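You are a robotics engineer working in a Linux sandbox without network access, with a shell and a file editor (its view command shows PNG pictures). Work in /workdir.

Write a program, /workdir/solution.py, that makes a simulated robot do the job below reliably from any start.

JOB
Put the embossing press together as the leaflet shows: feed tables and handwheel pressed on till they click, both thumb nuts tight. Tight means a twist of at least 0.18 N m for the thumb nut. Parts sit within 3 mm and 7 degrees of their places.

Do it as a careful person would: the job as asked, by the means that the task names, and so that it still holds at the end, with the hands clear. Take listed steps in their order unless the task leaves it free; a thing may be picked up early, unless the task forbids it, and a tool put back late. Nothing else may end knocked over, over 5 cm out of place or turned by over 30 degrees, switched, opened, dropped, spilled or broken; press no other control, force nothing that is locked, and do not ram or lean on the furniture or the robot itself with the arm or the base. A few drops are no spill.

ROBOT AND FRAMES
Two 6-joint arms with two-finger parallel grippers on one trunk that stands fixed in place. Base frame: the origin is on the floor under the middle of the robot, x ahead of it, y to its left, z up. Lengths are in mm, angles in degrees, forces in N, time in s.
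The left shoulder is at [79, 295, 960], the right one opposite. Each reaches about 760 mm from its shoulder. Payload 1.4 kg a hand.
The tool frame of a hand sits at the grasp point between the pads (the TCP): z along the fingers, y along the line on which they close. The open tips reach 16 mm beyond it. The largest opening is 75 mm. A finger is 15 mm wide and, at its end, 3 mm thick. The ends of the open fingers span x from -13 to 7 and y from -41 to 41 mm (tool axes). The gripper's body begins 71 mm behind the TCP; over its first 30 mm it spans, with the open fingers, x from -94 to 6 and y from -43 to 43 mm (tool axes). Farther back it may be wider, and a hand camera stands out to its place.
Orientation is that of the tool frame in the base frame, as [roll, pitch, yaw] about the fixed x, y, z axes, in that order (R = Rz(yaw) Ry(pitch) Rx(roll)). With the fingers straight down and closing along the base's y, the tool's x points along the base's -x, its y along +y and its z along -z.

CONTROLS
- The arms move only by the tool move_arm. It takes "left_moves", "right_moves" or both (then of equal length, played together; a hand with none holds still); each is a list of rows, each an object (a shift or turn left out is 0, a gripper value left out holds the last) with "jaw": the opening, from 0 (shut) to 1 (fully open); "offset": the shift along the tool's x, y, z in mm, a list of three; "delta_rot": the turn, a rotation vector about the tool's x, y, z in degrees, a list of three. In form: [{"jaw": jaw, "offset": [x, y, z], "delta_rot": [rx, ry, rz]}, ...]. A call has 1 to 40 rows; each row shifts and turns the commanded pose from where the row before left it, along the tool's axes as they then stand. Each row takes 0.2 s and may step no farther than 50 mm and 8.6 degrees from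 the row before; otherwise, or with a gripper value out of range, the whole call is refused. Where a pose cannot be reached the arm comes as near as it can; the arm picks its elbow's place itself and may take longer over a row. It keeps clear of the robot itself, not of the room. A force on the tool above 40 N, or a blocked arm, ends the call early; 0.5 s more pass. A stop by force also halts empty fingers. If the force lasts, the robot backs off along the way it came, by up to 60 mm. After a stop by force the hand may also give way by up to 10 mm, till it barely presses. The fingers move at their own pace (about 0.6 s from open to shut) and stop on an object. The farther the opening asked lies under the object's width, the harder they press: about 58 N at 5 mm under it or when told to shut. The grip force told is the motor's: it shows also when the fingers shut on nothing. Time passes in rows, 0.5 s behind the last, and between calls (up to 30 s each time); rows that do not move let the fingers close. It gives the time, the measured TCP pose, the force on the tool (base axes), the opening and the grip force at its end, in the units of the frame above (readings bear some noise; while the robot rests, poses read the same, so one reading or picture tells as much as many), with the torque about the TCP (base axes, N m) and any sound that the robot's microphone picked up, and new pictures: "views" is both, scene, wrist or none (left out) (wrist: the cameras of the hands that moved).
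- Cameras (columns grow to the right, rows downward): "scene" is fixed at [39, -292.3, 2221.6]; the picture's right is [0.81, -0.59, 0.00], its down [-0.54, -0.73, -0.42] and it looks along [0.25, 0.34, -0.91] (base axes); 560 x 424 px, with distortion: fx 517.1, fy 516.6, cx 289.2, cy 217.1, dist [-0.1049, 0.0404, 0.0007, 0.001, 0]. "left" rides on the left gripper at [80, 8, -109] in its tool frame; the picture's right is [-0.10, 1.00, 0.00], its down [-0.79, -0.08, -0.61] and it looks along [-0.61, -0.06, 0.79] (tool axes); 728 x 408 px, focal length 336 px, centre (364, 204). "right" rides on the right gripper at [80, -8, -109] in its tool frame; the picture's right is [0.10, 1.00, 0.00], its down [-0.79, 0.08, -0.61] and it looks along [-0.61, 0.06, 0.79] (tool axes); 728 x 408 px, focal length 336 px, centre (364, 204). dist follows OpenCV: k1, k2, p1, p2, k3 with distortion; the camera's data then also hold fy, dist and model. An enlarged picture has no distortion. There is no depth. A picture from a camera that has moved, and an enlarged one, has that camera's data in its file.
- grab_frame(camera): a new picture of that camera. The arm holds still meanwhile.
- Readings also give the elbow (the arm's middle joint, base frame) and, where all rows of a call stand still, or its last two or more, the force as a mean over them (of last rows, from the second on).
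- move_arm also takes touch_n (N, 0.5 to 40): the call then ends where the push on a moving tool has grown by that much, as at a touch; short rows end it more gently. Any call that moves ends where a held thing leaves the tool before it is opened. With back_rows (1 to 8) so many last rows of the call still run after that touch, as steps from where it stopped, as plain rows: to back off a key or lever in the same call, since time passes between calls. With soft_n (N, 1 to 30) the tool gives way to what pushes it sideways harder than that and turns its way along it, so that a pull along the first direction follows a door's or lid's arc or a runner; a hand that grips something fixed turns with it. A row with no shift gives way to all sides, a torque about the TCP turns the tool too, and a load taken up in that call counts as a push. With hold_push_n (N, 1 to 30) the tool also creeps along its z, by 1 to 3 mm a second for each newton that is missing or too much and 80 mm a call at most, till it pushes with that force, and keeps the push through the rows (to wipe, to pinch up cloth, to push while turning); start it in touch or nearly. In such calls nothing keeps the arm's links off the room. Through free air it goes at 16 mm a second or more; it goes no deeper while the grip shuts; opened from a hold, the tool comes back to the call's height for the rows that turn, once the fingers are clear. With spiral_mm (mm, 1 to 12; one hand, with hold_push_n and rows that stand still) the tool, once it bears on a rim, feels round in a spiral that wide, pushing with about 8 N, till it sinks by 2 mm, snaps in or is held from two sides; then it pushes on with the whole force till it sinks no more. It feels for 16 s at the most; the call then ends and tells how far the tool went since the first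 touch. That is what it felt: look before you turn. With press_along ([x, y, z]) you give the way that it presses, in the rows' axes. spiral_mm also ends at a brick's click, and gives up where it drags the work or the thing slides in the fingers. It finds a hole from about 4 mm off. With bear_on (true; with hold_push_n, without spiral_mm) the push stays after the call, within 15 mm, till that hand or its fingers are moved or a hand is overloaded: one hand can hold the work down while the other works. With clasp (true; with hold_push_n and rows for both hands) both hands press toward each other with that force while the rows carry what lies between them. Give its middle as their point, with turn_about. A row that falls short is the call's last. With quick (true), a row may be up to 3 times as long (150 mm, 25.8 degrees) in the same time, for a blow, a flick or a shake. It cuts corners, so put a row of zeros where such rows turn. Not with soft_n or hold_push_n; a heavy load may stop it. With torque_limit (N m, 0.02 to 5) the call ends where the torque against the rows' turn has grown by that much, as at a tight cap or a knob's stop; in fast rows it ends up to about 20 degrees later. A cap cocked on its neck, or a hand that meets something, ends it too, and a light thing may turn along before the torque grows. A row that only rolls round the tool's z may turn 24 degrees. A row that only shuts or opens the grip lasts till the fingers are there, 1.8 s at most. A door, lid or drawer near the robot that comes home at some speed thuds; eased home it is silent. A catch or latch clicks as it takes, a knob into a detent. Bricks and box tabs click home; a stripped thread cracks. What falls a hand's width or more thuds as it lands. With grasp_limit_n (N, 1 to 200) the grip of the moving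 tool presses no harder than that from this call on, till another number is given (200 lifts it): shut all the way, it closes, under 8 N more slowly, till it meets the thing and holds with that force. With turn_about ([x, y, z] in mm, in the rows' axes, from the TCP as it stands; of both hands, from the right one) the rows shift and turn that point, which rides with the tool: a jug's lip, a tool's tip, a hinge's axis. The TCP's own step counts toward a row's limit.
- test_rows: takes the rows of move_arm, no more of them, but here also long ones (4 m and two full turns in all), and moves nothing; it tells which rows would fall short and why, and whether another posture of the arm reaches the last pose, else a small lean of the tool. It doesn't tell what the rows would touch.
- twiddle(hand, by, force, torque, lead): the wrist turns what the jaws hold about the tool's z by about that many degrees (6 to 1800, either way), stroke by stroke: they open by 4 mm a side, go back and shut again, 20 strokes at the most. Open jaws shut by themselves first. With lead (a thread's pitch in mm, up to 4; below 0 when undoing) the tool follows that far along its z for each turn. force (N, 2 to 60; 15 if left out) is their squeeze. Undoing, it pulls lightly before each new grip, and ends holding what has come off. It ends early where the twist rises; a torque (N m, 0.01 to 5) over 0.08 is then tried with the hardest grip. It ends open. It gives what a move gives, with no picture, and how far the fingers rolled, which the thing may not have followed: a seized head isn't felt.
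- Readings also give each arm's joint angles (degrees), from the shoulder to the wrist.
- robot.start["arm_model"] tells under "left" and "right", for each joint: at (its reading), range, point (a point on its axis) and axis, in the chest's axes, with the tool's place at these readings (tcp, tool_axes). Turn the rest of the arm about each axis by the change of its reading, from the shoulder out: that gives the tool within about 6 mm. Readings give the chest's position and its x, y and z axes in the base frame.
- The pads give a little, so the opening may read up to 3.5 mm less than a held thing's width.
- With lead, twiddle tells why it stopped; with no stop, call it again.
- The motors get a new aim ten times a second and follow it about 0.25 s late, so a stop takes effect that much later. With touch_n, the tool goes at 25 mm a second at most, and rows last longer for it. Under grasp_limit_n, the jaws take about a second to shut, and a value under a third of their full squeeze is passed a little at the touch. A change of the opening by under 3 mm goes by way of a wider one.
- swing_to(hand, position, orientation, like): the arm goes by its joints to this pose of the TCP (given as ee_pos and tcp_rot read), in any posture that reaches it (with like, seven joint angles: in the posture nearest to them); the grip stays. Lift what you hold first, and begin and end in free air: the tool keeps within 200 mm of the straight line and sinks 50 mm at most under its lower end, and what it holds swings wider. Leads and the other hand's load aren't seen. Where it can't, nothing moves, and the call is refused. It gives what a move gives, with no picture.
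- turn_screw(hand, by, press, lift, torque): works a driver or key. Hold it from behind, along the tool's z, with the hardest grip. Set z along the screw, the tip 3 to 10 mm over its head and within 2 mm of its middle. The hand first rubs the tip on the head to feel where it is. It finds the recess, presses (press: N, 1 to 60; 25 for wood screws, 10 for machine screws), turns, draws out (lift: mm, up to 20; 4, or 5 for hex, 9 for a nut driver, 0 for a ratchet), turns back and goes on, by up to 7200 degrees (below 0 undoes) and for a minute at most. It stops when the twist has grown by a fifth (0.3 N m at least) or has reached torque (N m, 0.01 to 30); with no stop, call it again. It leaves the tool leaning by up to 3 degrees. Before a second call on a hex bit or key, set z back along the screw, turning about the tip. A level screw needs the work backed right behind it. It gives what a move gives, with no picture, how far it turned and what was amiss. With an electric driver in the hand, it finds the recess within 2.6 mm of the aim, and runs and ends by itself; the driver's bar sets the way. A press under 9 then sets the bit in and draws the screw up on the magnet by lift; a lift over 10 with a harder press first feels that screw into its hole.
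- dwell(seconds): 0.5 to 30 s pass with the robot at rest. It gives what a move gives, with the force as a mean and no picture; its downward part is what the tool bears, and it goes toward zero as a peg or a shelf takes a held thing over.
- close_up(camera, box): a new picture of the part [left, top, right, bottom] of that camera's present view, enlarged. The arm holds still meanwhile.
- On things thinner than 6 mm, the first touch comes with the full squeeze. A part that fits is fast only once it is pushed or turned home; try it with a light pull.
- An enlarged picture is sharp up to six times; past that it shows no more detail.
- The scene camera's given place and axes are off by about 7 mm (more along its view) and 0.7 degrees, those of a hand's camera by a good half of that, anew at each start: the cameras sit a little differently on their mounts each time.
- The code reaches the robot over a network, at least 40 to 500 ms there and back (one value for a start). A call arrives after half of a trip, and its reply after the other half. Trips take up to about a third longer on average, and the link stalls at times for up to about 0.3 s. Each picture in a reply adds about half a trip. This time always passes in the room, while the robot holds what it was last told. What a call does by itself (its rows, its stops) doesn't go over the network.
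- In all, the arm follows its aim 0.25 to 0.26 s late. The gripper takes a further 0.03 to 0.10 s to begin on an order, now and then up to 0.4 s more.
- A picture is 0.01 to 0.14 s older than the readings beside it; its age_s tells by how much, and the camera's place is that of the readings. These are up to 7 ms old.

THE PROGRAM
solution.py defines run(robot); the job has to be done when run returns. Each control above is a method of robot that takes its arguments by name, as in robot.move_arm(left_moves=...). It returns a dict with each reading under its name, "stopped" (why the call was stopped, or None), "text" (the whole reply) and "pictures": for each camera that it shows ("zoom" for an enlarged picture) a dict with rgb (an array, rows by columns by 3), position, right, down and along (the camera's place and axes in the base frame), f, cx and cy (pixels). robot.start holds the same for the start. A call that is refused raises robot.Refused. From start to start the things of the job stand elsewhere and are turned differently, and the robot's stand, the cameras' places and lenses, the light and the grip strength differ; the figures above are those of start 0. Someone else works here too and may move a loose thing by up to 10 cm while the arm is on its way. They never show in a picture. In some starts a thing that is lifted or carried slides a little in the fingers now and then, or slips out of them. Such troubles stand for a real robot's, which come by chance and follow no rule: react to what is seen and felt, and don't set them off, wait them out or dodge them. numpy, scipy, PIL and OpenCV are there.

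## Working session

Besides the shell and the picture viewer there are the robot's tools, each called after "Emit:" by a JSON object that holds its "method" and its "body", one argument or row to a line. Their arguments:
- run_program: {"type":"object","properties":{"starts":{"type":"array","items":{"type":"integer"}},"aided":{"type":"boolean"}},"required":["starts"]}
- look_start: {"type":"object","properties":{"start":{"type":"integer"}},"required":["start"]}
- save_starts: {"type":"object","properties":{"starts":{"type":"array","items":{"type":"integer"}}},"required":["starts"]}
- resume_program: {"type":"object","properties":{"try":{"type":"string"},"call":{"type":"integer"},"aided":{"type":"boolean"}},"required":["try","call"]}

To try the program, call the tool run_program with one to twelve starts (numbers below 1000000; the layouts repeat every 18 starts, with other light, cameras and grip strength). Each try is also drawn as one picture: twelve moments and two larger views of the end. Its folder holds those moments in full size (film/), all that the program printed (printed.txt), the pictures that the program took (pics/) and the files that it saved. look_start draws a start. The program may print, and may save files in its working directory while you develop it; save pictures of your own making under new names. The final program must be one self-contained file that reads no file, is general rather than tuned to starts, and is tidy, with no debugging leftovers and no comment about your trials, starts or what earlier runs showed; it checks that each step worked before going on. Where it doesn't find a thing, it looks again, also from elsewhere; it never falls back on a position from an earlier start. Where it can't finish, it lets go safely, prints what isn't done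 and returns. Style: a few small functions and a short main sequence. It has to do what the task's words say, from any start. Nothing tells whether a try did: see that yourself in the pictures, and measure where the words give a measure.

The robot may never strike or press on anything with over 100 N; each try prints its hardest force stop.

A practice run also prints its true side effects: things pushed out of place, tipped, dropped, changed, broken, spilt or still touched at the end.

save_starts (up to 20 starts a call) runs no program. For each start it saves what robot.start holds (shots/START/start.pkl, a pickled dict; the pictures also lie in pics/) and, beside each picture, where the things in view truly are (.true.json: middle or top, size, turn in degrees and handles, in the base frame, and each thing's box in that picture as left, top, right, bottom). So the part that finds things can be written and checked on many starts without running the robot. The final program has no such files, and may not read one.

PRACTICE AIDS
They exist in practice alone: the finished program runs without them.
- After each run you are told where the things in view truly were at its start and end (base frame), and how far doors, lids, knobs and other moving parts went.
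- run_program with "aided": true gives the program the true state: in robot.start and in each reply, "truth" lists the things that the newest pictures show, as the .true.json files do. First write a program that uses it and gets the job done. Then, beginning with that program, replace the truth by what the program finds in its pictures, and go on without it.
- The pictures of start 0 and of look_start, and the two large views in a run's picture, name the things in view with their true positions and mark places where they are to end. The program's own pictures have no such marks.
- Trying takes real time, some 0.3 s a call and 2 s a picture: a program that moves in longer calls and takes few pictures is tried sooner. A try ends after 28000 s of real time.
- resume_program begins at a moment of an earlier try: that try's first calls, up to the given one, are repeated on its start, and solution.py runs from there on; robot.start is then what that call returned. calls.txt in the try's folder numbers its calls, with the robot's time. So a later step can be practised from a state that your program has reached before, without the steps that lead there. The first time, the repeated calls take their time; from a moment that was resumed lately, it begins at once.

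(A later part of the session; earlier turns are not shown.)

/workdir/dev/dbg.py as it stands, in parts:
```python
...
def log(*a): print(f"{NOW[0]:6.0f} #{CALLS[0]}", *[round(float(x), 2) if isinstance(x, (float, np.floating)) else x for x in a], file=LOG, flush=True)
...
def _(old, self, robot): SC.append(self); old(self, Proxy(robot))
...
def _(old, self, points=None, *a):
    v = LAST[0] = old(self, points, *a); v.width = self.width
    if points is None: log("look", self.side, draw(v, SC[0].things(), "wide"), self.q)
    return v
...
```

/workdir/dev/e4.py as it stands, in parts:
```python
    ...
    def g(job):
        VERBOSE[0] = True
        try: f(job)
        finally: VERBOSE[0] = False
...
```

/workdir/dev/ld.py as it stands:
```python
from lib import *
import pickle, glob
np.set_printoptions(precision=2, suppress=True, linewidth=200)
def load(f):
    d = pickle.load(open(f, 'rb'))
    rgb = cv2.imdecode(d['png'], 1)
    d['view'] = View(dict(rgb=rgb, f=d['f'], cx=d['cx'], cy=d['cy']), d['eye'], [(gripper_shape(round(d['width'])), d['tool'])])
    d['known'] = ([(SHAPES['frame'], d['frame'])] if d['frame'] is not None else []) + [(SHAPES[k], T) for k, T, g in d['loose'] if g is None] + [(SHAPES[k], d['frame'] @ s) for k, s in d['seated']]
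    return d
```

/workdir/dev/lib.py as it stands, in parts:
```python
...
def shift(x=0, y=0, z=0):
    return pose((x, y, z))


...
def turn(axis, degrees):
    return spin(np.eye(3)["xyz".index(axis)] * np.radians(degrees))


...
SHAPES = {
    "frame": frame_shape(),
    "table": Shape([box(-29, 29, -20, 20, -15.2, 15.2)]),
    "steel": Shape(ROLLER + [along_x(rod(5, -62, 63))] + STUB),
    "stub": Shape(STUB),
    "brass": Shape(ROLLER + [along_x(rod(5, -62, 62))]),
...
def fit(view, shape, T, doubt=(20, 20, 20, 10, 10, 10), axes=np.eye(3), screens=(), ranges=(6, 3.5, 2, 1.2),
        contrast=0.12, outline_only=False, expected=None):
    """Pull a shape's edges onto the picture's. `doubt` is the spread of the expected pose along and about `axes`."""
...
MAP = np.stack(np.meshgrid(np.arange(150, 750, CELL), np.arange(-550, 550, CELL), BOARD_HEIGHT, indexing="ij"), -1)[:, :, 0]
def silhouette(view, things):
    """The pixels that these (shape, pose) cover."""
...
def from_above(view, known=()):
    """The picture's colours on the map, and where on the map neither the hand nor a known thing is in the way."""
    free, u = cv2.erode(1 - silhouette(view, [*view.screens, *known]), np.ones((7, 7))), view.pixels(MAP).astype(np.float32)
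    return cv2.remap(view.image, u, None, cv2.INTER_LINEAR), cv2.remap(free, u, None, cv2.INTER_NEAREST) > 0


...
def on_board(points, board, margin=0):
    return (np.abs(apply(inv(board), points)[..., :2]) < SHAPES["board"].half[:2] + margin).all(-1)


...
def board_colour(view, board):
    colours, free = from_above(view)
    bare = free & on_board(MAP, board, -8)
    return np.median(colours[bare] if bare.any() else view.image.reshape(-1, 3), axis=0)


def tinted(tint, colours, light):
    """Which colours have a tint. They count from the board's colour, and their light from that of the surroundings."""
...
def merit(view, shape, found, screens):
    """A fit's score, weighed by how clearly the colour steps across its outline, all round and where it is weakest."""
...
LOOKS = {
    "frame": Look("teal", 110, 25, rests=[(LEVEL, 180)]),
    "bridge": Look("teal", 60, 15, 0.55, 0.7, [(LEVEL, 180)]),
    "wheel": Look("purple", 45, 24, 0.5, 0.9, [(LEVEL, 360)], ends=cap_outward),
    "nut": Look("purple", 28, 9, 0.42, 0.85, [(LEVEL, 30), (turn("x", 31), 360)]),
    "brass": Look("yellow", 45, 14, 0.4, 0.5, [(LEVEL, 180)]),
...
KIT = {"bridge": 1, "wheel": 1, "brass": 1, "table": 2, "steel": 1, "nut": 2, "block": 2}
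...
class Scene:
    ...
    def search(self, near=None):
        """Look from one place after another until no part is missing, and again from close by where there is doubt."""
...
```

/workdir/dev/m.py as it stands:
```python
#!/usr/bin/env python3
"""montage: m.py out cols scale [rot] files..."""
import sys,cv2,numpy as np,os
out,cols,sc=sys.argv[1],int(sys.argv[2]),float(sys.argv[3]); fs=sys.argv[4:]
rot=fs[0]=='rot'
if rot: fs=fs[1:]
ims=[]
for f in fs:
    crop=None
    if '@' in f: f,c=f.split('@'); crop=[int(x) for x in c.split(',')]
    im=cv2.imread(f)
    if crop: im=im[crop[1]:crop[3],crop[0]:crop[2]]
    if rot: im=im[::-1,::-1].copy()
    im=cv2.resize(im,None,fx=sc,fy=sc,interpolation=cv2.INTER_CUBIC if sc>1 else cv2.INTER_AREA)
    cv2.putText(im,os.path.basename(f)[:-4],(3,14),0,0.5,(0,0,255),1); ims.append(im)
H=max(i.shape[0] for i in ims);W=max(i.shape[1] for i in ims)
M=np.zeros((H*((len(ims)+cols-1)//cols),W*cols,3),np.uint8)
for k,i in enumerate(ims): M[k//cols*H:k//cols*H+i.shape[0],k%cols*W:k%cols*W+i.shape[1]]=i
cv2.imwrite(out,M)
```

```bash
cd /workdir; awk '{c=substr($2,2)+0} c>=345 && c<=470' runs/026_start293/log.txt | grep -v "recognise\|have\|plausible\|locate frame\|  f " | cut -c1-200
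```

```text
   667 #345   gauge bridge grip moved [-0.   0.   0.  -0.3 -0.   0. ] in seat axes [ 0.4 -1.3 22.2 -0.1  0.1 -0. ] relerr[ 0.7 -0.1 -1.5] w 43.4
   670 #346     land right [-0.3 -0.1  1.1 -0.1 -0.1  0.2]
   670 #347   gauge bridge grip moved [-0.  -0.   0.  -0.1  0.   0. ] in seat axes [-0.2 -0.6 20.1 -0.1 -0.  -0.2] relerr[ 0.8  0.1 -1.5] w 43.4
   673 #348     height 8.73
   674 #349     height 0.2
   674 #349     height 0.2
   680 #353   sight bridge 0.81 253 in seat axes [-0.2  1.3 -0.1  0.1 -0.   0.1] relerr[ 1.1  0.5 -1.7] o123_s_bridge
   680 #353 SEATED bridge
   680 #353 PICK nut left cost 1.3 w27 tilt0 skew0 from [ 357.2  -75.7  775.3 -144.6    2.8] to [ 304.8   99.9  862.8 -114.9    0.6] SEAT
   702 #360     land left [ 0.9  0.4  0.6  0.1  0.  -0. ]
   702 #361 locate nut 18 0.73 167 moved [3.8 0.7 1.  0.8 0.6 0.8] true[350.0, -86.0, 774.0] y19.0 t0 err[11.  10.9  0.4] o124_l_nut 0.2s
   705 #362     land left [-0.8 -0.1 -0.2 -0.1  0.2 -0.2]
   707 #363    held width 26.8 grip [ 0.6  0.  -0.6  0.   0.   0. ] q [-47.5  59.   61.   59.6   3.3 -83. ]
   720 #369     land left [-1.3 -0.9  1.1 -0.3 -0.1 -0.2]
   720 #370   gauge nut grip moved [-0.9 -0.   1.4 -0.4 -0.9 -0.2] in seat axes [ 1.2 -4.3 20.8 -0.8 -1.1  0.8] relerr[ 0.7 -1.1 -1.9] w 26.8
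   727 #373     land left [-0.4  0.2  0.2 -0.3  0.3 -0.1]
   727 #374   gauge nut grip moved [-0.3  0.   0.4 -0.2 -0.4 -0.1] in seat axes [-0.1 -0.2 11.8 -0.6 -0.6  0.3] relerr[ 0.6 -1.  -1.8] w 26.8
   730 #375     height 7.24
   730 #375     height 7.24
   730 #375     height 7.24
   730 #375     height 7.24
   730 #375     height 7.24
   730 #375     height 7.24
   730 #375     height 7.24
   730 #375     height 7.24
   730 #375     height 7.24
   730 #375     height 7.24
   730 #375     height 7.24
   730 #375     height 7.24
   730 #375     height 7.24
   730 #375     height 7.24
   730 #375     height 7.24
   730 #375     height 7.24
   730 #375     height 7.24
   730 #375     height 7.24
   730 #375     height 7.24
   730 #375     height 7.24
   730 #375     height 7.24
   730 #375     height 7.24
   730 #375     height 7.24
   730 #375     height 7.24
   730 #375     height 7.24
   730 #375     height 7.24
   730 #375     height 7.24
   730 #375     height 7.24
   730 #375     height 7.24
   730 #375     height 7.24
   730 #375     height 7.24
   730 #375     height 7.24
   730 #375     height 7.24
   730 #375     height 7.24
   730 #375     height 7.24
   730 #375     height 7.24
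   730 #375     height 7.24
   730 #375     height 7.24
   730 #375     height 7.24
   730 #375     height 7.24
   730 #375     height 7.24
   747 #379     height 17.25
   752 #382     land left [ 0.1 -0.6 -0.1 -0.1  0.1 -0. ]
   752 #383   gauge nut grip moved [-0.  -0.   0.  -0.  -0.1  0. ] in seat axes [-0.2  0.3 12.7 -0.3 -0.2 -0. ] relerr[ 0.4 -0.5 -2. ] w 26.8
   755 #384     height 8.5
   755 #384     height 8.5
   755 #384     height 8.5
   760 #387     land left [ 0.4 -0.4 -0.2 -0.2 -0.  -0. ]
   760 #388   gauge nut grip moved [ 0.   0.  -0.  -0.   0.1 -0. ] in seat axes [ 1.3 -0.9 12.7 -0.1 -0.1 -0.1] relerr[ 0.2 -0.8 -2.1] w 26.8
   763 #389     height 8.06
   763 #389     height 8.06
   763 #389     height 8.06
   763 #389     height 8.06
   763 #389     height 8.06
   763 #389     height 8.06
   763 #389     height 8.06
   763 #389     height 8.06
   763 #389     height 8.06
   763 #389     height 8.06
   763 #389     height 8.06
   763 #389     height 8.06
   763 #389     height 8.06
   763 #389     height 8.06
   763 #389     height 8.06
   763 #389     height 8.06
   763 #389     height 8.06
   763 #389     height 8.06
   763 #389     height 8.06
   763 #389     height 8.06
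   763 #389     height 8.06
   763 #389     height 8.06
   763 #389     height 8.06
   763 #389     height 8.06
   763 #389     height 8.06
   763 #389     height 8.06
   763 #389     height 8.06
   763 #389     height 8.06
   763 #389     height 8.06
   763 #389     height 8.06
   763 #389     height 8.06
   763 #389     height 8.06
   763 #389     height 8.06
   763 #389     height 8.06
   763 #389     height 8.06
   763 #389     height 8.06
   763 #389     height 8.06
   763 #389     height 8.06
   763 #389     height 8.06
   763 #389     height 8.06
   763 #389     height 8.06
   780 #393     height 18.43
   782 #394     land left [ 0.2 -0.1 -0.1 -0.1 -0.2 -0. ]
   782 #395   gauge nut grip moved [-0.  -0.  -0.  -0.1 -0.1 -0.1] in seat axes [ 1.4  0.8 12.8  0.1 -0.4  0.1] relerr[ 0.6 -0.4 -1.9] w 26.8
   785 #396     height 7.67
   785 #396     height 7.67
   785 #396     height 7.67
   785 #396     height 7.67
   785 #396     height 7.67
   785 #396     height 7.67
   785 #396     height 7.67
   785 #396     height 7.67
   785 #396     height 7.67
   785 #396     height 7.67
   785 #396     height 7.67
   785 #396     height 7.67
   785 #396     height 7.67
   785 #396     height 7.67
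   785 #396     height 7.67
   785 #396     height 7.67
   785 #396     height 7.67
   785 #396     height 7.67
   785 #396     height 7.67
   785 #396     height 7.67
   785 #396     height 7.67
   785 #396     height 7.67
   785 #396     height 7.67
   785 #396     height 7.67
   785 #396     height 7.67
   785 #396     height 7.67
   785 #396     height 7.67
   785 #396     height 7.67
   785 #396     height 7.67
   785 #396     height 7.67
   785 #396     height 7.67
   785 #396     height 7.67
   785 #396     height 7.67
   785 #396     height 7.67
   785 #396     height 7.67
   785 #396     height 7.67
   785 #396     height 7.67
   785 #396     height 7.67
   785 #396     height 7.67
   785 #396     height 7.67
   785 #396     height 7.67
   802 #400     height 18.27
   808 #403     land left [ 1.2  0.4 -0.1  0.1  0.1  0.2]
   808 #404   gauge nut grip moved [ 0.  -0.  -0.  -0.   0.  -0.2] in seat axes [-0.9  0.6 12.5 -0.   0.1  0.1] relerr[-0.3 -0.3 -2.2] w 26.8
   815 #407     land left [-0.9  0.5 -0.1 -0.  -0.1 -0.2]
   815 #408   gauge nut grip moved [-0.1  0.   0.1  0.   0.1 -0. ] in seat axes [-1.8 -1.4 13.   0.1 -0.1  0.1] relerr[-0.1 -0.6 -2.8] w 26.8
   818 #409     land left [-0.  -0.3 -0.4 -0.2  0.1  0. ]
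   818 #410   gauge nut grip moved [ 0.1 -0.  -0.1 -0.   0.   0. ] in seat axes [-0.8 -0.6 12.5 -0.1 -0.   0. ] relerr[ 0.3 -0.6 -2.2] w 26.8
   821 #411     height 8.19
   821 #411     height 8.19
   821 #411     height 8.19
   821 #411     height 8.19
   821 #411     height 8.19
   821 #411     height 8.19
   821 #411     height 8.19
   821 #411     height 8.19
   821 #411     height 8.19
   821 #411     height 8.19
   821 #411     height 8.19
   821 #411     height 8.19
   821 #411     height 8.19
   821 #411     height 8.19
   821 #411     height 8.19
   821 #411     height 8.19
   821 #411     height 8.19
   821 #411     height 8.19
   821 #411     height 8.19
   821 #411     height 8.19
   821 #411     height 8.19
   821 #411     height 8.19
   821 #411     height 8.19
   821 #411     height 8.19
   821 #411     height 8.19
   821 #411     height 8.19
   821 #411     height 8.19
   821 #411     height 8.19
   821 #411     height 8.19
   821 #411     height 8.19
   821 #411     height 8.19
   821 #411     height 8.19
   821 #411     height 8.19
   821 #411     height 8.19
   821 #411     height 8.19
   821 #411     height 8.19
   821 #411     height 8.19
   821 #411     height 8.19
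   821 #411     height 8.19
   821 #411     height 8.19
   821 #411     height 8.19
   838 #415     height 18.32
   842 #417     land left [ 0.5 -0.   1.3 -0.1 -0.   0.1]
   842 #418   gauge nut grip moved [-0.1  0.   0.1  0.  -0.1 -0. ] in seat axes [-0.8  2.7 10.7 -0.2 -0.2 -0.1] relerr[-0.3 -0.5 -2. ] w 26.8
   844 #419     height 8.07
   844 #419     height 8.07
   844 #419     height 8.07
   844 #419     height 8.07
   844 #419     height 8.07
   844 #419     height 8.07
   844 #419     height 8.07
   844 #419     height 8.07
   844 #419     height 8.07
   844 #419     height 8.07
   844 #419     height 8.07
   844 #419     height 8.07
   844 #419     height 8.07
   844 #419     height 8.07
   844 #419     height 8.07
   844 #419     height 8.07
   844 #419     height 8.07
   844 #419     height 8.07
   844 #419     height 8.07
   844 #419     height 8.07
   844 #419     height 8.07
   844 #419     height 8.07
   844 #419     height 8.07
   844 #419     height 8.07
   844 #419     height 8.07
   844 #419     height 8.07
   844 #419     height 8.07
   844 #419     height 8.07
   844 #419     height 8.07
   844 #419     height 8.07
   844 #419     height 8.07
   844 #419     height 8.07
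   844 #419     height 8.07
   844 #419     height 8.07
   844 #419     height 8.07
   844 #419     height 8.07
   844 #419     height 8.07
   844 #419     height 8.07
   844 #419     height 8.07
   844 #419     height 8.07
   844 #419     height 8.07
   862 #423     height 18.75
   867 #426     land left [ 0.3 -0.8  0.  -0.1  0.1 -0.2]
   867 #427   gauge nut grip moved [ 0.   0.  -0.1 -0.  -0.1 -0. ] in seat axes [ 1.8 -2.4 13.2 -0.2 -0.   0.2] relerr[-0.4 -0.3 -2.5] w 26.8
   870 #428     height 9.12
   870 #428     height 9.12
   870 #428     height 9.12
   874 #430     land left [ 0.2  0.4 -0.9  0.4  0.1 -0. ]
   874 #431   gauge nut grip moved [-0.1 -0.   0.   0.1 -0.  -0.1] in seat axes [-0.   0.1 13.2  0.   0.4  0.1] relerr[-0.2 -0.3 -2.5] w 26.8
   877 #432     height 8.04
   877 #432     height 8.04
   877 #432     height 8.04
   877 #432     height 8.04
   877 #432     height 8.04
   877 #432     height 8.04
   877 #432     height 8.04
   877 #432     height 8.04
   877 #432     height 8.04
   877 #432     height 8.04
   877 #432     height 8.04
   877 #432     height 8.04
   877 #432     height 8.04
   877 #432     height 8.04
   877 #432     height 8.04
   877 #432     height 8.04
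   877 #432     height 8.04
   877 #432     height 8.04
   877 #432     height 8.04
   877 #432     height 8.04
   877 #432     height 8.04
   877 #432     height 8.04
   877 #432     height 8.04
   877 #432     height 8.04
   877 #432     height 8.04
   877 #432     height 8.04
   877 #432     height 8.04
   877 #432     height 8.04
   877 #432     height 8.04
   877 #432     height 8.04
   877 #432     height 8.04
   877 #432     height 8.04
   877 #432     height 8.04
   877 #432     height 8.04
   877 #432     height 8.04
   877 #432     height 8.04
   877 #432     height 8.04
   877 #432     height 8.04
   877 #432     height 8.04
   877 #432     height 8.04
   877 #432     height 8.04
   894 #436     height 18.61
   894 #436 TROUBLE the nut does not go in | peck < start_nut < g < install < watched
   908 #442     land left [ 2.1  1.4  0.8  0.2 -0.   0.2]
   924 #451    frame [347.2  67.5 767.1 125.3   1.2] rests [array([464. , 263.5]), array([399.2, 260.2]), array([ 481.6, -126.5]), array([ 416. , -181.2])] missing []
   924 #451 PICK nut left cost 1.1 w27 tilt0 skew0 from [325.4 -91.9 775.    4.6   0. ] to [385.6  33.1 862.4  35.3   1.2] SEAT
   936 #455     land left [ 1.8 -0.3  2.4 -0.2 -0.4 -0. ]
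   936 #456 locate nut 18 0.73 167 moved [-1.5 -0.6  2.  -0.3  2.3  0.6] true[311.0, -102.0, 774.0] y-13.0 t0 err[12.9  9.5  1. ] o139_l_nut 0.2s
   940 #457     land left [-1.6  1.2 -1.1  0.3  0.2  0.4]
   941 #458    held width 26.7 grip [0.  0.  0.5 0.  0.  0. ] q [-53.5  62.5  53.6  63.3   2.7 -57.3]
   952 #464     land left [-0.6  0.2  2.1 -0.2  0.2 -0.1]
   952 #465   gauge nut grip moved [ 0.8  0.   1.5 -0.  -2.2 -0.3] in seat axes [ 0.9 -1.9 19.7 -2.4 -0.   0.7] relerr[-0.3 -0.3 -1.5] w 26.7
   959 #468     land left [-0.6 -0.3  0.8 -0.  -0.1 -0.1]
   959 #469   gauge nut grip moved [ 0.8  0.  -1.  -0.1  1.1 -0.2] in seat axes [-0.4 -0.8 12.2  1.  -0.5  0.4] relerr[-0.5  0.2 -1.5] w 26.7
```

```bash
cd /workdir; awk '{c=substr($2,2)+0} c>=374 && c<=393' runs/026_start293/log.txt | grep -v "recognise\|have\|plausible\|locate frame" | uniq | cut -c1-200; echo ...; grep -n "PICK nut\|SEATED nut" runs/026_start293/log.txt | cut -c1-170;  awk '{c=substr($2,2)+0} c>=469 && c<=480' runs/026_start293/log.txt | grep -v "recognise\|have\|plausible\|locate frame" | uniq | cut -c1-200; python3 dev/m.py dev/a.png 2 0.9 runs/026_start297/o05[69]_l_table.jpg runs/026_start297/o062_l_table.jpg runs/026_start297/o068_l_table.jpg
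```

```text
   727 #374   gauge nut grip moved [-0.3  0.   0.4 -0.2 -0.4 -0.1] in seat axes [-0.1 -0.2 11.8 -0.6 -0.6  0.3] relerr[ 0.6 -1.  -1.8] w 26.8
   730 #375       f 4 None tq [0.08, 0.0, 0.06] z 879.32 roll -96.71 lag [-0.6  2.  -9.9  0.4  0.1 -0. ] w 26.8
   730 #375     height 7.24
   737 #376       f 30 None tq [-0.02, 0.0, 0.05] z 882.25 roll 110.81 lag [-2.   3.4 -2.6  0.   0.7 -0.4] w 26.8
   738 #377       f 2 None tq [0.0, -0.03, 0.01] z 887.92 roll 111.31 lag [ 2.6 -2.3  7.8 -0.9 -0.8 -0. ] w 26.8
   739 #378       f 1 None tq [-0.04, 0.01, 0.01] z 891.07 roll 110.82 lag [ 1.2  0.1  1.1  0.3 -0.2  0.2] w 26.8
   747 #379       f 31 None tq [-0.01, 0.08, -0.08] z 889.36 roll -97.06 lag [-0.1  1.4  1.3 -0.2 -0.6  0.5] w 26.8
   747 #379     height 17.25
   748 #380       f 4 None tq [0.0, 0.05, -0.01] z 882.52 roll -97.12 lag [-1.3  0.4 -3.6  0.5  0.3  0.4] w 26.8
   750 #381       f 5 None tq [0.04, 0.02, -0.03] z 885.44 roll -97.54 lag [-3.   0.3 -4.7  0.5  0.8  0.1] w 26.8
   752 #382       f 5 None tq [0.04, 0.02, -0.01] z 884.69 roll -97.52 lag [-1.9  0.6 -5.2  0.6  0.6  0.1] w 26.8
   752 #382     land left [ 0.1 -0.6 -0.1 -0.1  0.1 -0. ]
   752 #383   gauge nut grip moved [-0.  -0.   0.  -0.  -0.1  0. ] in seat axes [-0.2  0.3 12.7 -0.3 -0.2 -0. ] relerr[ 0.4 -0.5 -2. ] w 26.8
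   755 #384       f 4 None tq [0.09, -0.02, 0.01] z 880.44 roll -97.63 lag [ -2.1   0.8 -10.7   0.3   1.    0. ] w 26.8
   755 #384     height 8.5
   757 #385       f 2 None tq [0.01, 0.01, -0.07] z 885.21 roll -97.69 lag [ 2.9 -2.2  6.5 -0.9 -0.8  0.1] w 26.8
   758 #386       f 5 None tq [0.07, 0.02, -0.01] z 884.07 roll -97.24 lag [-2.3 -0.3 -3.6  0.2  0.8 -0. ] w 26.8
   760 #387       f 5 None tq [0.02, 0.03, -0.05] z 884.71 roll -97.12 lag [-1.1  1.  -5.1  0.6  0.5  0.1] w 26.8
   760 #387     land left [ 0.4 -0.4 -0.2 -0.2 -0.  -0. ]
   760 #388   gauge nut grip moved [ 0.   0.  -0.  -0.   0.1 -0. ] in seat axes [ 1.3 -0.9 12.7 -0.1 -0.1 -0.1] relerr[ 0.2 -0.8 -2.1] w 26.8
   763 #389       f 4 None tq [0.08, -0.03, 0.03] z 880.06 roll -97.15 lag [ -0.4   2.1 -10.4   0.6   0.7   0.4] w 26.8
   763 #389     height 8.06
   771 #390       f 30 None tq [0.0, 0.02, 0.04] z 882.25 roll 110.86 lag [-1.2  3.2 -1.2  0.2  0.5 -0.2] w 26.8
   772 #391       f 2 None tq [0.02, -0.04, 0.0] z 889.03 roll 111.23 lag [ 3.4 -2.2  7.6 -0.9 -0.9  0. ] w 26.8
   773 #392       f 1 None tq [-0.06, -0.07, -0.04] z 890.58 roll 111.1 lag [ 1.7 -1.2  3.8 -0.2 -0.5  0.4] w 26.8
   780 #393       f 31 None tq [0.02, 0.04, -0.06] z 890.44 roll -97.03 lag [ 0.9  1.   1.5  0.2 -0.6  0.5] w 26.8
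   780 #393     height 18.43
...
285:   680 #353 PICK nut left cost 1.3 w27 tilt0 skew0 from [ 357.2  -75.7  775.3 -144.6    2.8] to [ 304.8   99.9  862.8 -114.9    0.6] SEAT
646:   924 #451 PICK nut left cost 1.1 w27 tilt0 skew0 from [325.4 -91.9 775.    4.6   0. ] to [385.6  33.1 862.4  35.3   1.2] SEAT
848:  1259 #577 SEATED nut
849:  1259 #577 PICK nut left cost 3.0 w27 tilt0 skew0 from [274.9 -19.8 769.1 135.    0.8] to [ 303.6   98.9  863.3 -115.4    0.7] SEAT
1029:  1581 #694 SEATED nut
   959 #469   gauge nut grip moved [ 0.8  0.  -1.  -0.1  1.1 -0.2] in seat axes [-0.4 -0.8 12.2  1.  -0.5  0.4] relerr[-0.5  0.2 -1.5] w 26.7
   962 #470       f 5 None tq [0.0, 0.07, -0.04] z 884.06 roll -70.22 lag [ 0.5  0.   3.1  0.1 -0.3 -0.1] w 26.7
   964 #471       f 5 None tq [0.05, 0.03, -0.04] z 887.06 roll -69.82 lag [-1.8  0.4 -6.3  0.4  0.9  0.1] w 26.7
   964 #471     land left [ 0.2  0.5 -1.6  0.   0.1  0.1]
   964 #472   gauge nut grip moved [ 0.1 -0.  -0.1 -0.1  0.  -0.2] in seat axes [-0.4  0.4 14.6 -0.   0.1  0.1] relerr[-0.2 -0.  -1.1] w 26.7
   967 #473       f 5 None tq [0.08, 0.01, -0.02] z 881.9 roll -69.73 lag [ -1.    2.8 -14.1   0.9   0.7  -0.3] w 26.7
   967 #473     height 9.39
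   968 #474       f 1 None tq [-0.06, 0.04, -0.02] z 882.66 roll -69.57 lag [ 2.2  1.7  0.8  0.2 -0.   0.1] w 26.7
   970 #475       f 5 None tq [0.03, 0.06, -0.01] z 883.28 roll -69.83 lag [-0.8 -1.3  3.6 -0.3 -0.2  0. ] w 26.7
   972 #476       f 5 None tq [-0.06, -0.07, -0.01] z 886.56 roll -69.75 lag [-0.6 -1.2  1.  -0.1 -0.1  0.1] w 26.7
   974 #477       f 5 None tq [0.04, -0.01, -0.03] z 886.25 roll -69.66 lag [-1.8 -0.3 -6.   0.6  0.7  0.2] w 26.7
   974 #477     land left [-0.3 -0.1 -1.3  0.1  0.1  0.1]
   974 #478   gauge nut grip moved [ 0.  -0.  -0.1 -0.   0.2 -0.2] in seat axes [ 0.   0.8 14.1  0.2  0.3 -0.1] relerr[ 0.1  0.4 -0.5] w 26.7
   977 #479       f 5 None tq [0.08, 0.0, 0.02] z 881.69 roll -69.6 lag [ -2.3   1.9 -15.2   1.4   0.7   0.3] w 26.7
   977 #479     height 9.52
   978 #480       f 1 None tq [-0.05, 0.04, -0.04] z 882.85 roll -69.59 lag [ 0.5 -0.9 -0.8  0.5 -0.1  0.2] w 26.7
```

View /workdir/dev/a.png

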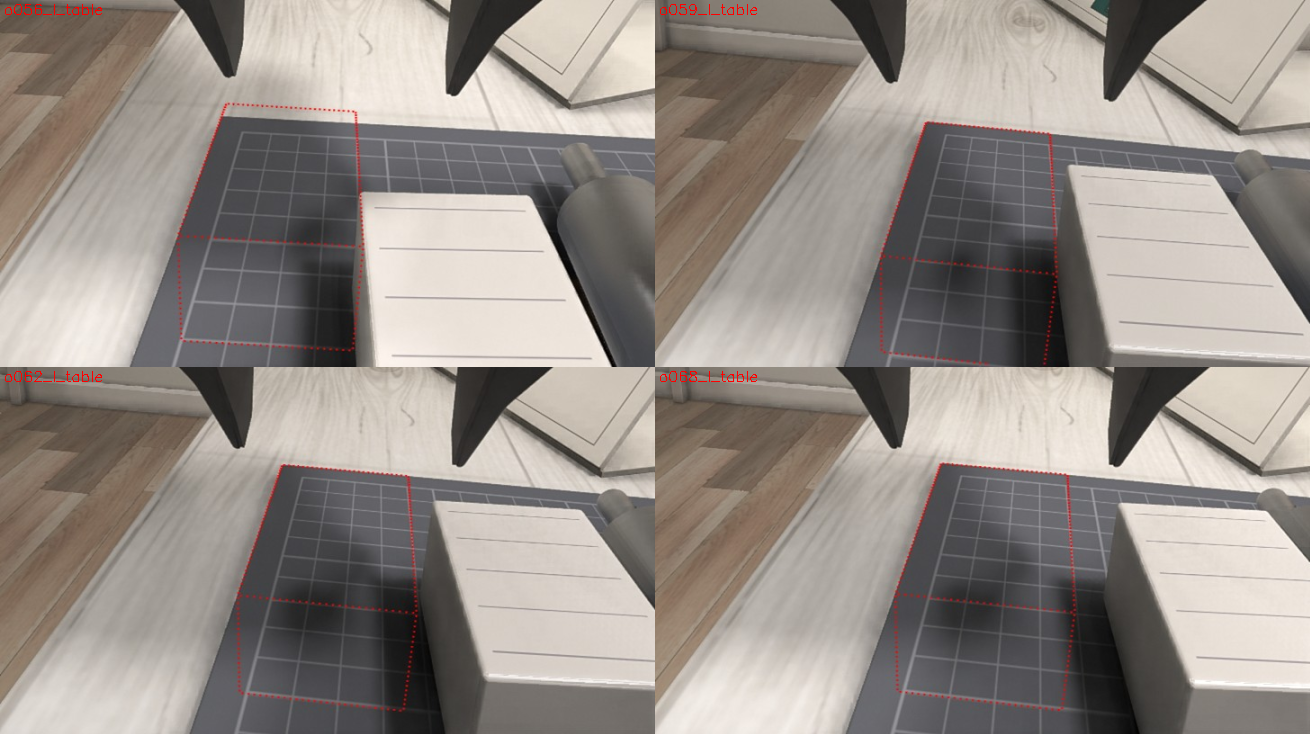

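```bash
cd /workdir/dev; cat > w4.py <<'E'
from ld import *
import re,sys
rows=[]
for d in sorted(glob.glob('/workdir/runs/02[3456]_start*')):
    L=open(d+'/log.txt').read().splitlines(); grey={}; side=None
    s=[i for i,l in enumerate(L) if ' learn ' in l]
    for i,l in enumerate(L):
        w=l.split()
        if len(w)>4 and w[2]=='look' and i+2<len(L) and ' board ' in L[i+1] and ' learn ' in L[i+2]:
            D=load(d+'/'+w[4]+'.pkl'); f=spot=None
            m=re.search(r'\[(.*?)\]',L[i+1]); p=np.array(m[1].split(),float)
            grey[w[3]]=board_colour(D['view'],shift(*p[:3])@turn('z',p[3]))
        if 'PICK' in l: side=w[4]
        m=re.search(r'locate (\w+) 18 (\S+) .*?(err\[.*?\])? (o\d+_l_\w+)',l)
        if m and m[1]!='frame' and side in grey:
            D=load(d+'/'+m[4]+'.pkl'); V=D['view']; T=D['items'][0]; k=m[1]
            col=V.image[silhouette(V,[(SHAPES[k],T)])>silhouette(V,V.screens)]-grey[side]
            sh=tinted(LOOKS[k].tint,col,col.mean(1)).mean() if len(col) else 0
            e=re.search(r'err\[(.*?)\]',l); e=np.linalg.norm(np.array(e[1].split(),float)) if e else -1
            held=any('held width' in x for x in L[i+1:i+5]); 
            rows.append((k,d[-3:],m[4],float(m[2]),sh/LOOKS[k].share,e,held))
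pickle.dump(rows,open('/tmp/w4.pkl','wb'))
for k in KIT:
    R=[r for r in rows if r[0]==k]; g=sorted(r[4] for r in R if r[6])
    print(k,len(g),'held: lowest shares',np.round(g[:8],2))
    for r in R:
        if not r[6]: print('     not held',r[1],r[2],r[3],round(r[4],2),round(r[5]))
E
python3 w4.py
```

```text
bridge 49 held: lowest shares [0.62 0.63 0.78 0.96 1.16 1.16 1.21 1.23]
     not held 270 o148_l_bridge 0.71 0.98 21
     not held 294 o087_l_bridge 0.54 1.1 27
wheel 39 held: lowest shares [0.88 0.89 0.91 1.07 1.07 1.07 1.07 1.07]
brass 44 held: lowest shares [1.33 1.34 1.37 1.38 1.39 1.39 1.39 1.39]
     not held 252 o223_l_brass 0.59 0.0 72
     not held 252 o227_l_brass 0.6 0.0 71
     not held 252 o231_l_brass 0.59 0.0 71
     not held 252 o233_l_brass 0.59 0.0 73
     not held 252 o237_l_brass 0.49 0.53 56
     not held 252 o241_l_brass 0.57 0.0 74
     not held 252 o243_l_brass 0.58 0.0 76
     not held 252 o247_l_brass 0.59 0.0 71
     not held 252 o249_l_brass 0.6 0.0 76
     not held 252 o253_l_brass 0.59 0.0 72
     not held 252 o255_l_brass 0.59 0.0 72
     not held 252 o259_l_brass 0.58 0.0 71
     not held 252 o261_l_brass 0.59 0.0 71
     not held 252 o265_l_brass 0.58 0.0 71
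     not held 252 o267_l_brass 0.59 0.0 72
     not held 252 o271_l_brass 0.59 0.0 78
table 104 held: lowest shares [0.   0.01 0.05 0.1  0.13 0.17 0.23 0.32]
     not held 234 o103_l_table 0.51 1.28 19
     not held 252 o148_l_table 0.43 0.64 42
     not held 252 o151_l_table 0.82 1.29 37
     not held 265 o054_l_table 0.38 0.22 57
     not held 265 o057_l_table 0.48 1.02 18
     not held 281 o074_l_table 0.6 0.0 58
     not held 281 o077_l_table 0.61 0.0 50
     not held 281 o080_l_table 0.5 0.18 44
     not held 297 o056_l_table 0.54 0.08 56
     not held 297 o059_l_table 0.63 0.0 46
     not held 297 o062_l_table 0.62 0.0 48
     not held 297 o065_l_table 0.63 0.02 50
     not held 297 o068_l_table 0.63 0.02 52
     not held 300 o123_l_table 0.68 0.01 9
     not held 300 o126_l_table 0.61 0.94 9
     not held 303 o071_l_table 0.21 1.16 11
steel 48 held: lowest shares [0.01 0.01 0.03 0.03 0.05 0.08 0.1  0.1 ]
     not held 286 o070_l_steel 0.49 0.3 21
nut 101 held: lowest shares [0.7  0.95 0.97 0.97 0.97 0.98 0.98 0.98]
     not held 228 o177_l_nut 0.39 1.14 13
     not held 228 o207_l_nut 0.38 0.73 5
     not held 228 o212_l_nut 0.53 1.03 5
     not held 228 o217_l_nut 0.46 0.95 5
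     not held 234 o202_l_nut 0.61 1.15 20
     not held 264 o165_l_nut 0.43 1.06 14
     not held 270 o185_l_nut 0.6 1.1 15
     not held 277 o108_l_nut 0.17 0.0 86
     not held 287 o175_l_nut 0.71 1.0 3
     not held 296 o142_l_nut 0.57 0.99 13
     not held 300 o179_l_nut 0.33 1.04 11
block 121 held: lowest shares [0.36 0.5  0.76 0.86 1.33 1.38 1.49 1.54]
     not held 229 o074_l_block 0.27 0.02 95
     not held 232 o106_l_block 0.36 0.08 49
     not held 237 o082_l_block 0.11 1.67 109
     not held 252 o198_l_block 0.72 2.2 32
     not held 254 o081_l_block 0.62 2.13 4
     not held 275 o099_l_block 0.58 1.66 17
     not held 278 o107_l_block 0.37 1.23 20
     not held 294 o054_l_block 0.29 0.04 113
     not held 303 o095_l_block 0.7 1.87 6
     not held 304 o117_l_block 0.27 0.0 58
```

```bash
cd /workdir/dev; cat > w5.py <<'E'
import glob,re,numpy as np
for d in sorted(glob.glob('/workdir/runs/02[3456]_start*')):
    L=[l for l in open(d+'/log.txt').read().splitlines()]
    L=[l for i,l in enumerate(L) if i==0 or l!=L[i-1]]
    out=[]
    F=[(i,re.search(r' f (\d+) (\S+) tq \[(.*?)\] z (\S+) roll (\S+) lag \[(.*?)\]',l)) for i,l in enumerate(L)]; F=[(i,m) for i,m in F if m]
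    for n,(i,m) in enumerate(F[:-2]):
        if ' height ' in L[i+1] and 'gauge nut' in L[i-1]:
            h=float(L[i+1].split()[-1]); t=F[n+1][1]; p=F[n+2][1]
            xy=re.search(r'seat axes \[(.*?)\]',L[i-1])[1].split()[:2]
            if h<8.2:
                ok=float(p[4])-float(t[4])<2.5
                out.append(f"{'OK' if ok else 'no'}({h:.1f},{float(t[4])-float(m[4]):+.1f},{float(t[5])-float(m[5]):.0f},{float(t[6].split()[2]):.0f})")
            else: out.append(f"[{h:.1f}]")
        if 0: pass
    print(d[-3:],*out)
E
python3 w5.py; sed -i 's/-grey\[side\]/-(lambda c,f:np.median(c[b],axis=0) if (b:=f\&on_board(MAP,D["board"],-8)).any() else np.median(V.image.reshape(-1,3),axis=0))(*from_above(V,[(SHAPES[k],T)]))/' w4.py; python3 w4.py | grep -v "not held 252"
```

```text
226 OK(6.5,-0.4,191,2) OK(5.9,+0.3,186,-6)
227 OK(6.3,-0.7,178,-5) OK(4.5,-1.3,197,-4)
228 OK(4.1,-0.6,199,2) OK(6.0,+1.0,192,1)
229 OK(8.1,-4.5,189,6) OK(6.3,-1.5,208,2)
230 OK(6.3,-1.2,194,3) OK(6.7,-1.1,205,3)
231 [9.4] [9.7] [11.0] [10.9] OK(6.8,+0.2,193,2) OK(5.6,+0.3,43,-8)
232
233
234 OK(8.1,+0.7,192,1) OK(5.7,+1.3,181,-0)
236 OK(5.7,-2.0,178,-7) OK(5.7,-0.3,194,-7)
237 [8.9] [9.7] OK(5.5,+0.2,184,2) OK(5.2,-0.2,169,2)
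241 OK(5.7,+1.2,181,1) [8.5] [8.9] OK(3.5,+0.2,198,2)
252
254 OK(3.6,-0.3,176,1) OK(6.9,-0.6,186,-8)
256 OK(6.3,-0.9,206,3) OK(4.6,-0.7,77,-8)
258 OK(4.9,-1.3,207,2) OK(5.0,-0.8,192,2)
261 OK(5.4,-0.6,199,0) [8.9] [9.4] OK(5.7,-0.3,191,3)
263 [10.0] OK(6.6,-0.1,206,2) OK(5.6,-2.2,179,-6)
264 OK(5.1,-0.6,170,-7) OK(5.9,+0.5,185,0)
265 OK(6.4,-1.7,192,3) OK(4.9,-2.0,200,2)
266 OK(4.6,+1.1,192,-0) OK(4.2,+1.9,206,-1)
267 OK(4.5,+0.1,207,1) OK(4.0,+0.1,21,-10)
268 no(7.3,-0.8,175,-7) no(8.1,-0.9,176,-6) OK(7.6,-5.0,175,-3) [8.4] [9.8] OK(5.4,-1.4,136,-7)
269 OK(5.8,-0.7,199,2) OK(6.3,-1.1,185,-6)
270 OK(5.2,+0.8,203,-1) OK(6.5,-2.0,186,-6)
273
274 OK(5.8,-0.2,192,2) OK(6.4,+0.1,207,1)
275 OK(5.6,+1.0,196,0) OK(4.6,+0.6,191,1)
277 [9.1] [8.8] OK(6.3,+0.4,197,0) [9.3] [8.5] OK(5.2,-1.3,202,1)
278
280 OK(4.9,-1.0,199,3) [9.7] [9.0] OK(6.2,-1.0,185,-7)
281 OK(5.8,+0.1,206,1) OK(5.9,-2.3,178,-6)
284 OK(6.2,+1.3,193,1) OK(5.1,+1.6,207,-0)
285 OK(4.7,+0.3,198,2) OK(6.2,-0.7,183,2)
286 [8.8] [8.6] no(7.9,+0.0,175,-9) no(7.1,-0.5,175,-7) OK(7.2,-4.9,175,-2) OK(4.2,-1.1,206,-6)
287 [9.4] [9.3] OK(5.9,-0.5,186,2) OK(6.4,-3.0,198,2)
289 OK(5.7,-0.4,190,1) OK(5.8,-0.1,209,-9)
290 OK(5.8,-0.3,176,1) OK(6.0,-0.2,185,-8)
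291 OK(6.3,-0.5,183,2) no(7.6,+0.3,199,0) OK(5.5,-0.2,199,2)
292 OK(5.8,-0.2,199,2) OK(4.5,+0.3,209,1)
293 no(7.2,+2.9,208,-3) [8.5] no(8.1,+2.2,208,-1) no(7.7,+3.3,208,-2) no(8.2,+2.0,208,-2) no(8.1,+2.0,208,-1) [9.1] no(8.0,+2.7,208,-2) [9.4] [9.5] OK(5.7,+1.0,174,-0) OK(4.1,+0.7,212,0)
294 OK(6.2,-0.7,192,3) OK(5.0,-0.5,177,-2)
296 OK(6.3,+1.5,191,-0) no(8.0,-3.7,172,4) no(6.9,-4.2,171,4) no(8.2,-4.0,172,1) no(8.1,-2.6,172,-0) no(8.2,-2.3,172,-1) [8.7] OK(5.3,-2.5,172,2)
297 [9.1] OK(6.8,+0.5,200,1) OK(4.7,-0.7,192,-6)
300 OK(5.5,-0.6,170,-8) no(7.2,+2.0,182,-1) no(7.7,+1.9,182,-2) OK(3.6,+1.0,182,-1)
301 OK(5.8,-1.1,192,3) OK(6.5,-2.0,201,4)
303 OK(4.9,+1.0,192,1) [9.3] OK(5.5,+2.0,64,-10)
304 no(6.9,-0.8,176,-5) no(7.0,-0.4,176,-7) no(5.4,-0.5,176,-6) no(6.5,-0.7,175,-6) no(6.5,-0.8,176,-5) no(6.8,-0.7,176,-6) OK(3.1,-1.2,176,-5) OK(3.3,-1.6,175,-7)
bridge 49 held: lowest shares [0.88 0.94 1.01 1.02 1.18 1.18 1.21 1.22]
     not held 270 o148_l_bridge 0.71 1.04 21
     not held 294 o087_l_bridge 0.54 1.08 27
wheel 39 held: lowest shares [0.89 0.9  0.91 1.06 1.06 1.07 1.07 1.07]
brass 44 held: lowest shares [1.32 1.33 1.38 1.38 1.39 1.39 1.39 1.4 ]
table 104 held: lowest shares [0.   0.   0.   0.   0.   0.01 0.05 0.07]
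     not held 234 o103_l_table 0.51 1.31 19
     not held 265 o054_l_table 0.38 0.24 57
     not held 265 o057_l_table 0.48 1.22 18
     not held 281 o074_l_table 0.6 0.03 58
     not held 281 o077_l_table 0.61 0.01 50
     not held 281 o080_l_table 0.5 0.26 44
     not held 297 o056_l_table 0.54 0.05 56
     not held 297 o059_l_table 0.63 0.0 46
     not held 297 o062_l_table 0.62 0.0 48
     not held 297 o065_l_table 0.63 0.0 50
     not held 297 o068_l_table 0.63 0.0 52
     not held 300 o123_l_table 0.68 0.0 9
     not held 300 o126_l_table 0.61 0.92 9
     not held 303 o071_l_table 0.21 1.23 11
steel 48 held: lowest shares [0.02 0.03 0.05 0.08 0.41 0.43 0.44 0.51]
     not held 286 o070_l_steel 0.49 0.82 21
nut 101 held: lowest shares [0.05 0.7  0.97 0.97 0.97 0.97 0.98 0.98]
     not held 228 o177_l_nut 0.39 1.14 13
     not held 228 o207_l_nut 0.38 0.73 5
     not held 228 o212_l_nut 0.53 1.03 5
     not held 228 o217_l_nut 0.46 0.95 5
     not held 234 o202_l_nut 0.61 1.15 20
     not held 264 o165_l_nut 0.43 0.99 14
     not held 270 o185_l_nut 0.6 1.09 15
     not held 277 o108_l_nut 0.17 0.0 86
     not held 287 o175_l_nut 0.71 1.0 3
     not held 296 o142_l_nut 0.57 0.99 13
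     not held 300 o179_l_nut 0.33 1.04 11
block 121 held: lowest shares [0.   0.7  0.78 0.8  0.82 0.91 0.96 1.01]
     not held 229 o074_l_block 0.27 0.0 95
     not held 232 o106_l_block 0.36 0.0 49
     not held 237 o082_l_block 0.11 0.09 109
     not held 254 o081_l_block 0.62 2.18 4
     not held 275 o099_l_block 0.58 1.63 17
     not held 278 o107_l_block 0.37 1.75 20
     not held 294 o054_l_block 0.29 0.0 113
     not held 303 o095_l_block 0.7 1.84 6
     not held 304 o117_l_block 0.27 0.0 58
```

```bash
cd /workdir/dev; cat > w6.py <<'E'
from ld import *
import re,sys
for d in sorted(glob.glob('/workdir/runs/02[23456]_start*')):
    L=open(d+'/log.txt').read().splitlines()
    for i,l in enumerate(L):
        if 'lies otherwise' not in l: continue
        k=re.search(r'the (\w+) lies',l)[1]; out=[]
        for x in L[i-2:i]:
            m=re.search(r'o\d+_[lr]_'+k,x)
            if not m: continue
            D=load(d+'/'+m[0]+'.pkl'); V=D['view']; T=D['items'][0]; S=SHAPES[k]
            f=fit(V,S,T,(1,1,1,1,1,1),ranges=(1.2,)); 
            c,fr=from_above(V,[(S,T)]); b=fr&on_board(MAP,D['board'],-8); g=np.median(c[b],axis=0) if b.any() else np.median(V.image.reshape(-1,3),axis=0)
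            col=V.image[silhouette(V,[(S,T)])>silhouette(V,V.screens)]-g
            e=re.search(r'err\[(.*?)\]',x); e=np.linalg.norm(np.array(e[1].split(),float)) if e else -1
            out.append(f"{m[0][:6]} merit {merit(V,S,f,())/LOOKS[k].clear:.2f} tint {tinted(LOOKS[k].tint,col,col.mean(1)).mean()/LOOKS[k].share:.2f} light {np.median(col.mean(1)):.2f} n{b.sum()} err {e:.0f}")
        print(d[-3:],k,' | '.join(out))
E
python3 w6.py
```

```text
207 nut o154_l merit 1.12 tint 1.13 light -0.33 n346 err 7 | o155_r merit 1.26 tint 1.14 light -0.34 n346 err 7
216 nut o195_l merit 0.19 tint 1.07 light -0.19 n215 err 15 | o196_r merit 1.12 tint 1.10 light -0.19 n215 err 15
224 nut o161_l merit 0.75 tint 1.04 light -0.13 n427 err 11 | o162_r merit 1.06 tint 1.05 light -0.13 n427 err 11
228 nut o177_l merit 0.43 tint 1.14 light -0.31 n1587 err 13 | o178_r merit 1.10 tint 1.15 light -0.29 n1585 err 12
234 nut o202_l merit 0.88 tint 1.15 light -0.04 n472 err 20 | o203_r merit 1.44 tint 1.07 light -0.04 n471 err 17
252 table o148_l merit 0.27 tint 0.64 light 0.13 n1878 err 42 | o149_r merit 1.46 tint 0.78 light 0.36 n1775 err 33
252 table o151_l merit 1.17 tint 1.45 light 0.61 n1386 err 37 | o152_r merit 1.17 tint 1.45 light 0.61 n1386 err 37
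252 block o198_l merit 1.57 tint 2.19 light -0.73 n2 err 32 | o199_r merit 1.59 tint 2.19 light -0.73 n2 err 32
252 brass o253_l merit 0.71 tint 0.00 light -0.13 n4489 err 72
252 brass o259_l merit 0.69 tint 0.00 light -0.18 n4549 err 71
252 brass o271_l merit 0.74 tint 0.00 light -0.24 n4742 err 78
254 block o081_l merit 1.16 tint 2.18 light -0.95 n1433 err 4 | o082_r merit 1.56 tint 2.19 light -0.96 n1433 err 3
264 nut o165_l merit 0.29 tint 0.99 light -0.09 n1477 err 14 | o166_r merit 0.89 tint 1.06 light -0.18 n1465 err 7
265 table o054_l merit 0.14 tint 0.24 light -0.03 n2895 err 57 | o055_r merit 0.68 tint 0.37 light 0.02 n2595 err 30
265 table o057_l merit 0.36 tint 1.22 light 0.45 n5672 err 18 | o058_r merit 1.52 tint 1.43 light 0.59 n5640 err 9
270 bridge o148_l merit 0.81 tint 1.04 light 0.25 n3022 err 21
270 nut o185_l merit 1.03 tint 1.09 light -0.31 n187 err 15 | o186_r merit 1.25 tint 1.11 light -0.31 n187 err 14
275 block o099_l merit 0.81 tint 1.63 light -0.46 n73 err 17 | o100_r merit 1.25 tint 1.81 light -0.47 n73 err 14
281 table o074_l merit 0.37 tint 0.03 light -0.17 n1417 err 58 | o075_r merit 0.57 tint 0.03 light -0.15 n1445 err 52
281 table o077_l merit 0.43 tint 0.01 light -0.26 n1348 err 50 | o078_r merit 0.57 tint 0.15 light -0.18 n1434 err 48
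287 nut o175_l merit 1.18 tint 1.00 light -0.09 n349 err 3 | o176_r merit 1.22 tint 0.98 light -0.09 n349 err 3
296 nut o142_l merit 0.92 tint 0.99 light -0.24 n411 err 13 | o143_r merit 1.35 tint 0.99 light -0.22 n407 err 12
297 table o056_l merit 0.49 tint 0.05 light -0.40 n1073 err 56 | o057_r merit 0.84 tint 0.00 light -0.42 n1071 err 48
300 table o123_l merit 0.22 tint 0.00 light -0.09 n1187 err 9 | o124_r merit 0.23 tint 0.00 light -0.08 n1188 err 10
300 table o126_l merit 0.78 tint 0.92 light 0.29 n670 err 9 | o127_r merit 1.26 tint 0.96 light 0.30 n678 err 9
300 nut o179_l merit 0.27 tint 1.04 light -0.13 n1854 err 11 | o180_r merit 0.94 tint 1.15 light -0.22 n1877 err 13
303 table o071_l merit 0.09 tint 1.23 light 0.58 n1634 err 11 | o072_r merit 0.90 tint 1.44 light 0.61 n1738 err 6
303 block o095_l merit 1.18 tint 1.84 light -0.73 n900 err 6 | o096_r merit 1.21 tint 1.84 light -0.73 n900 err 6
```

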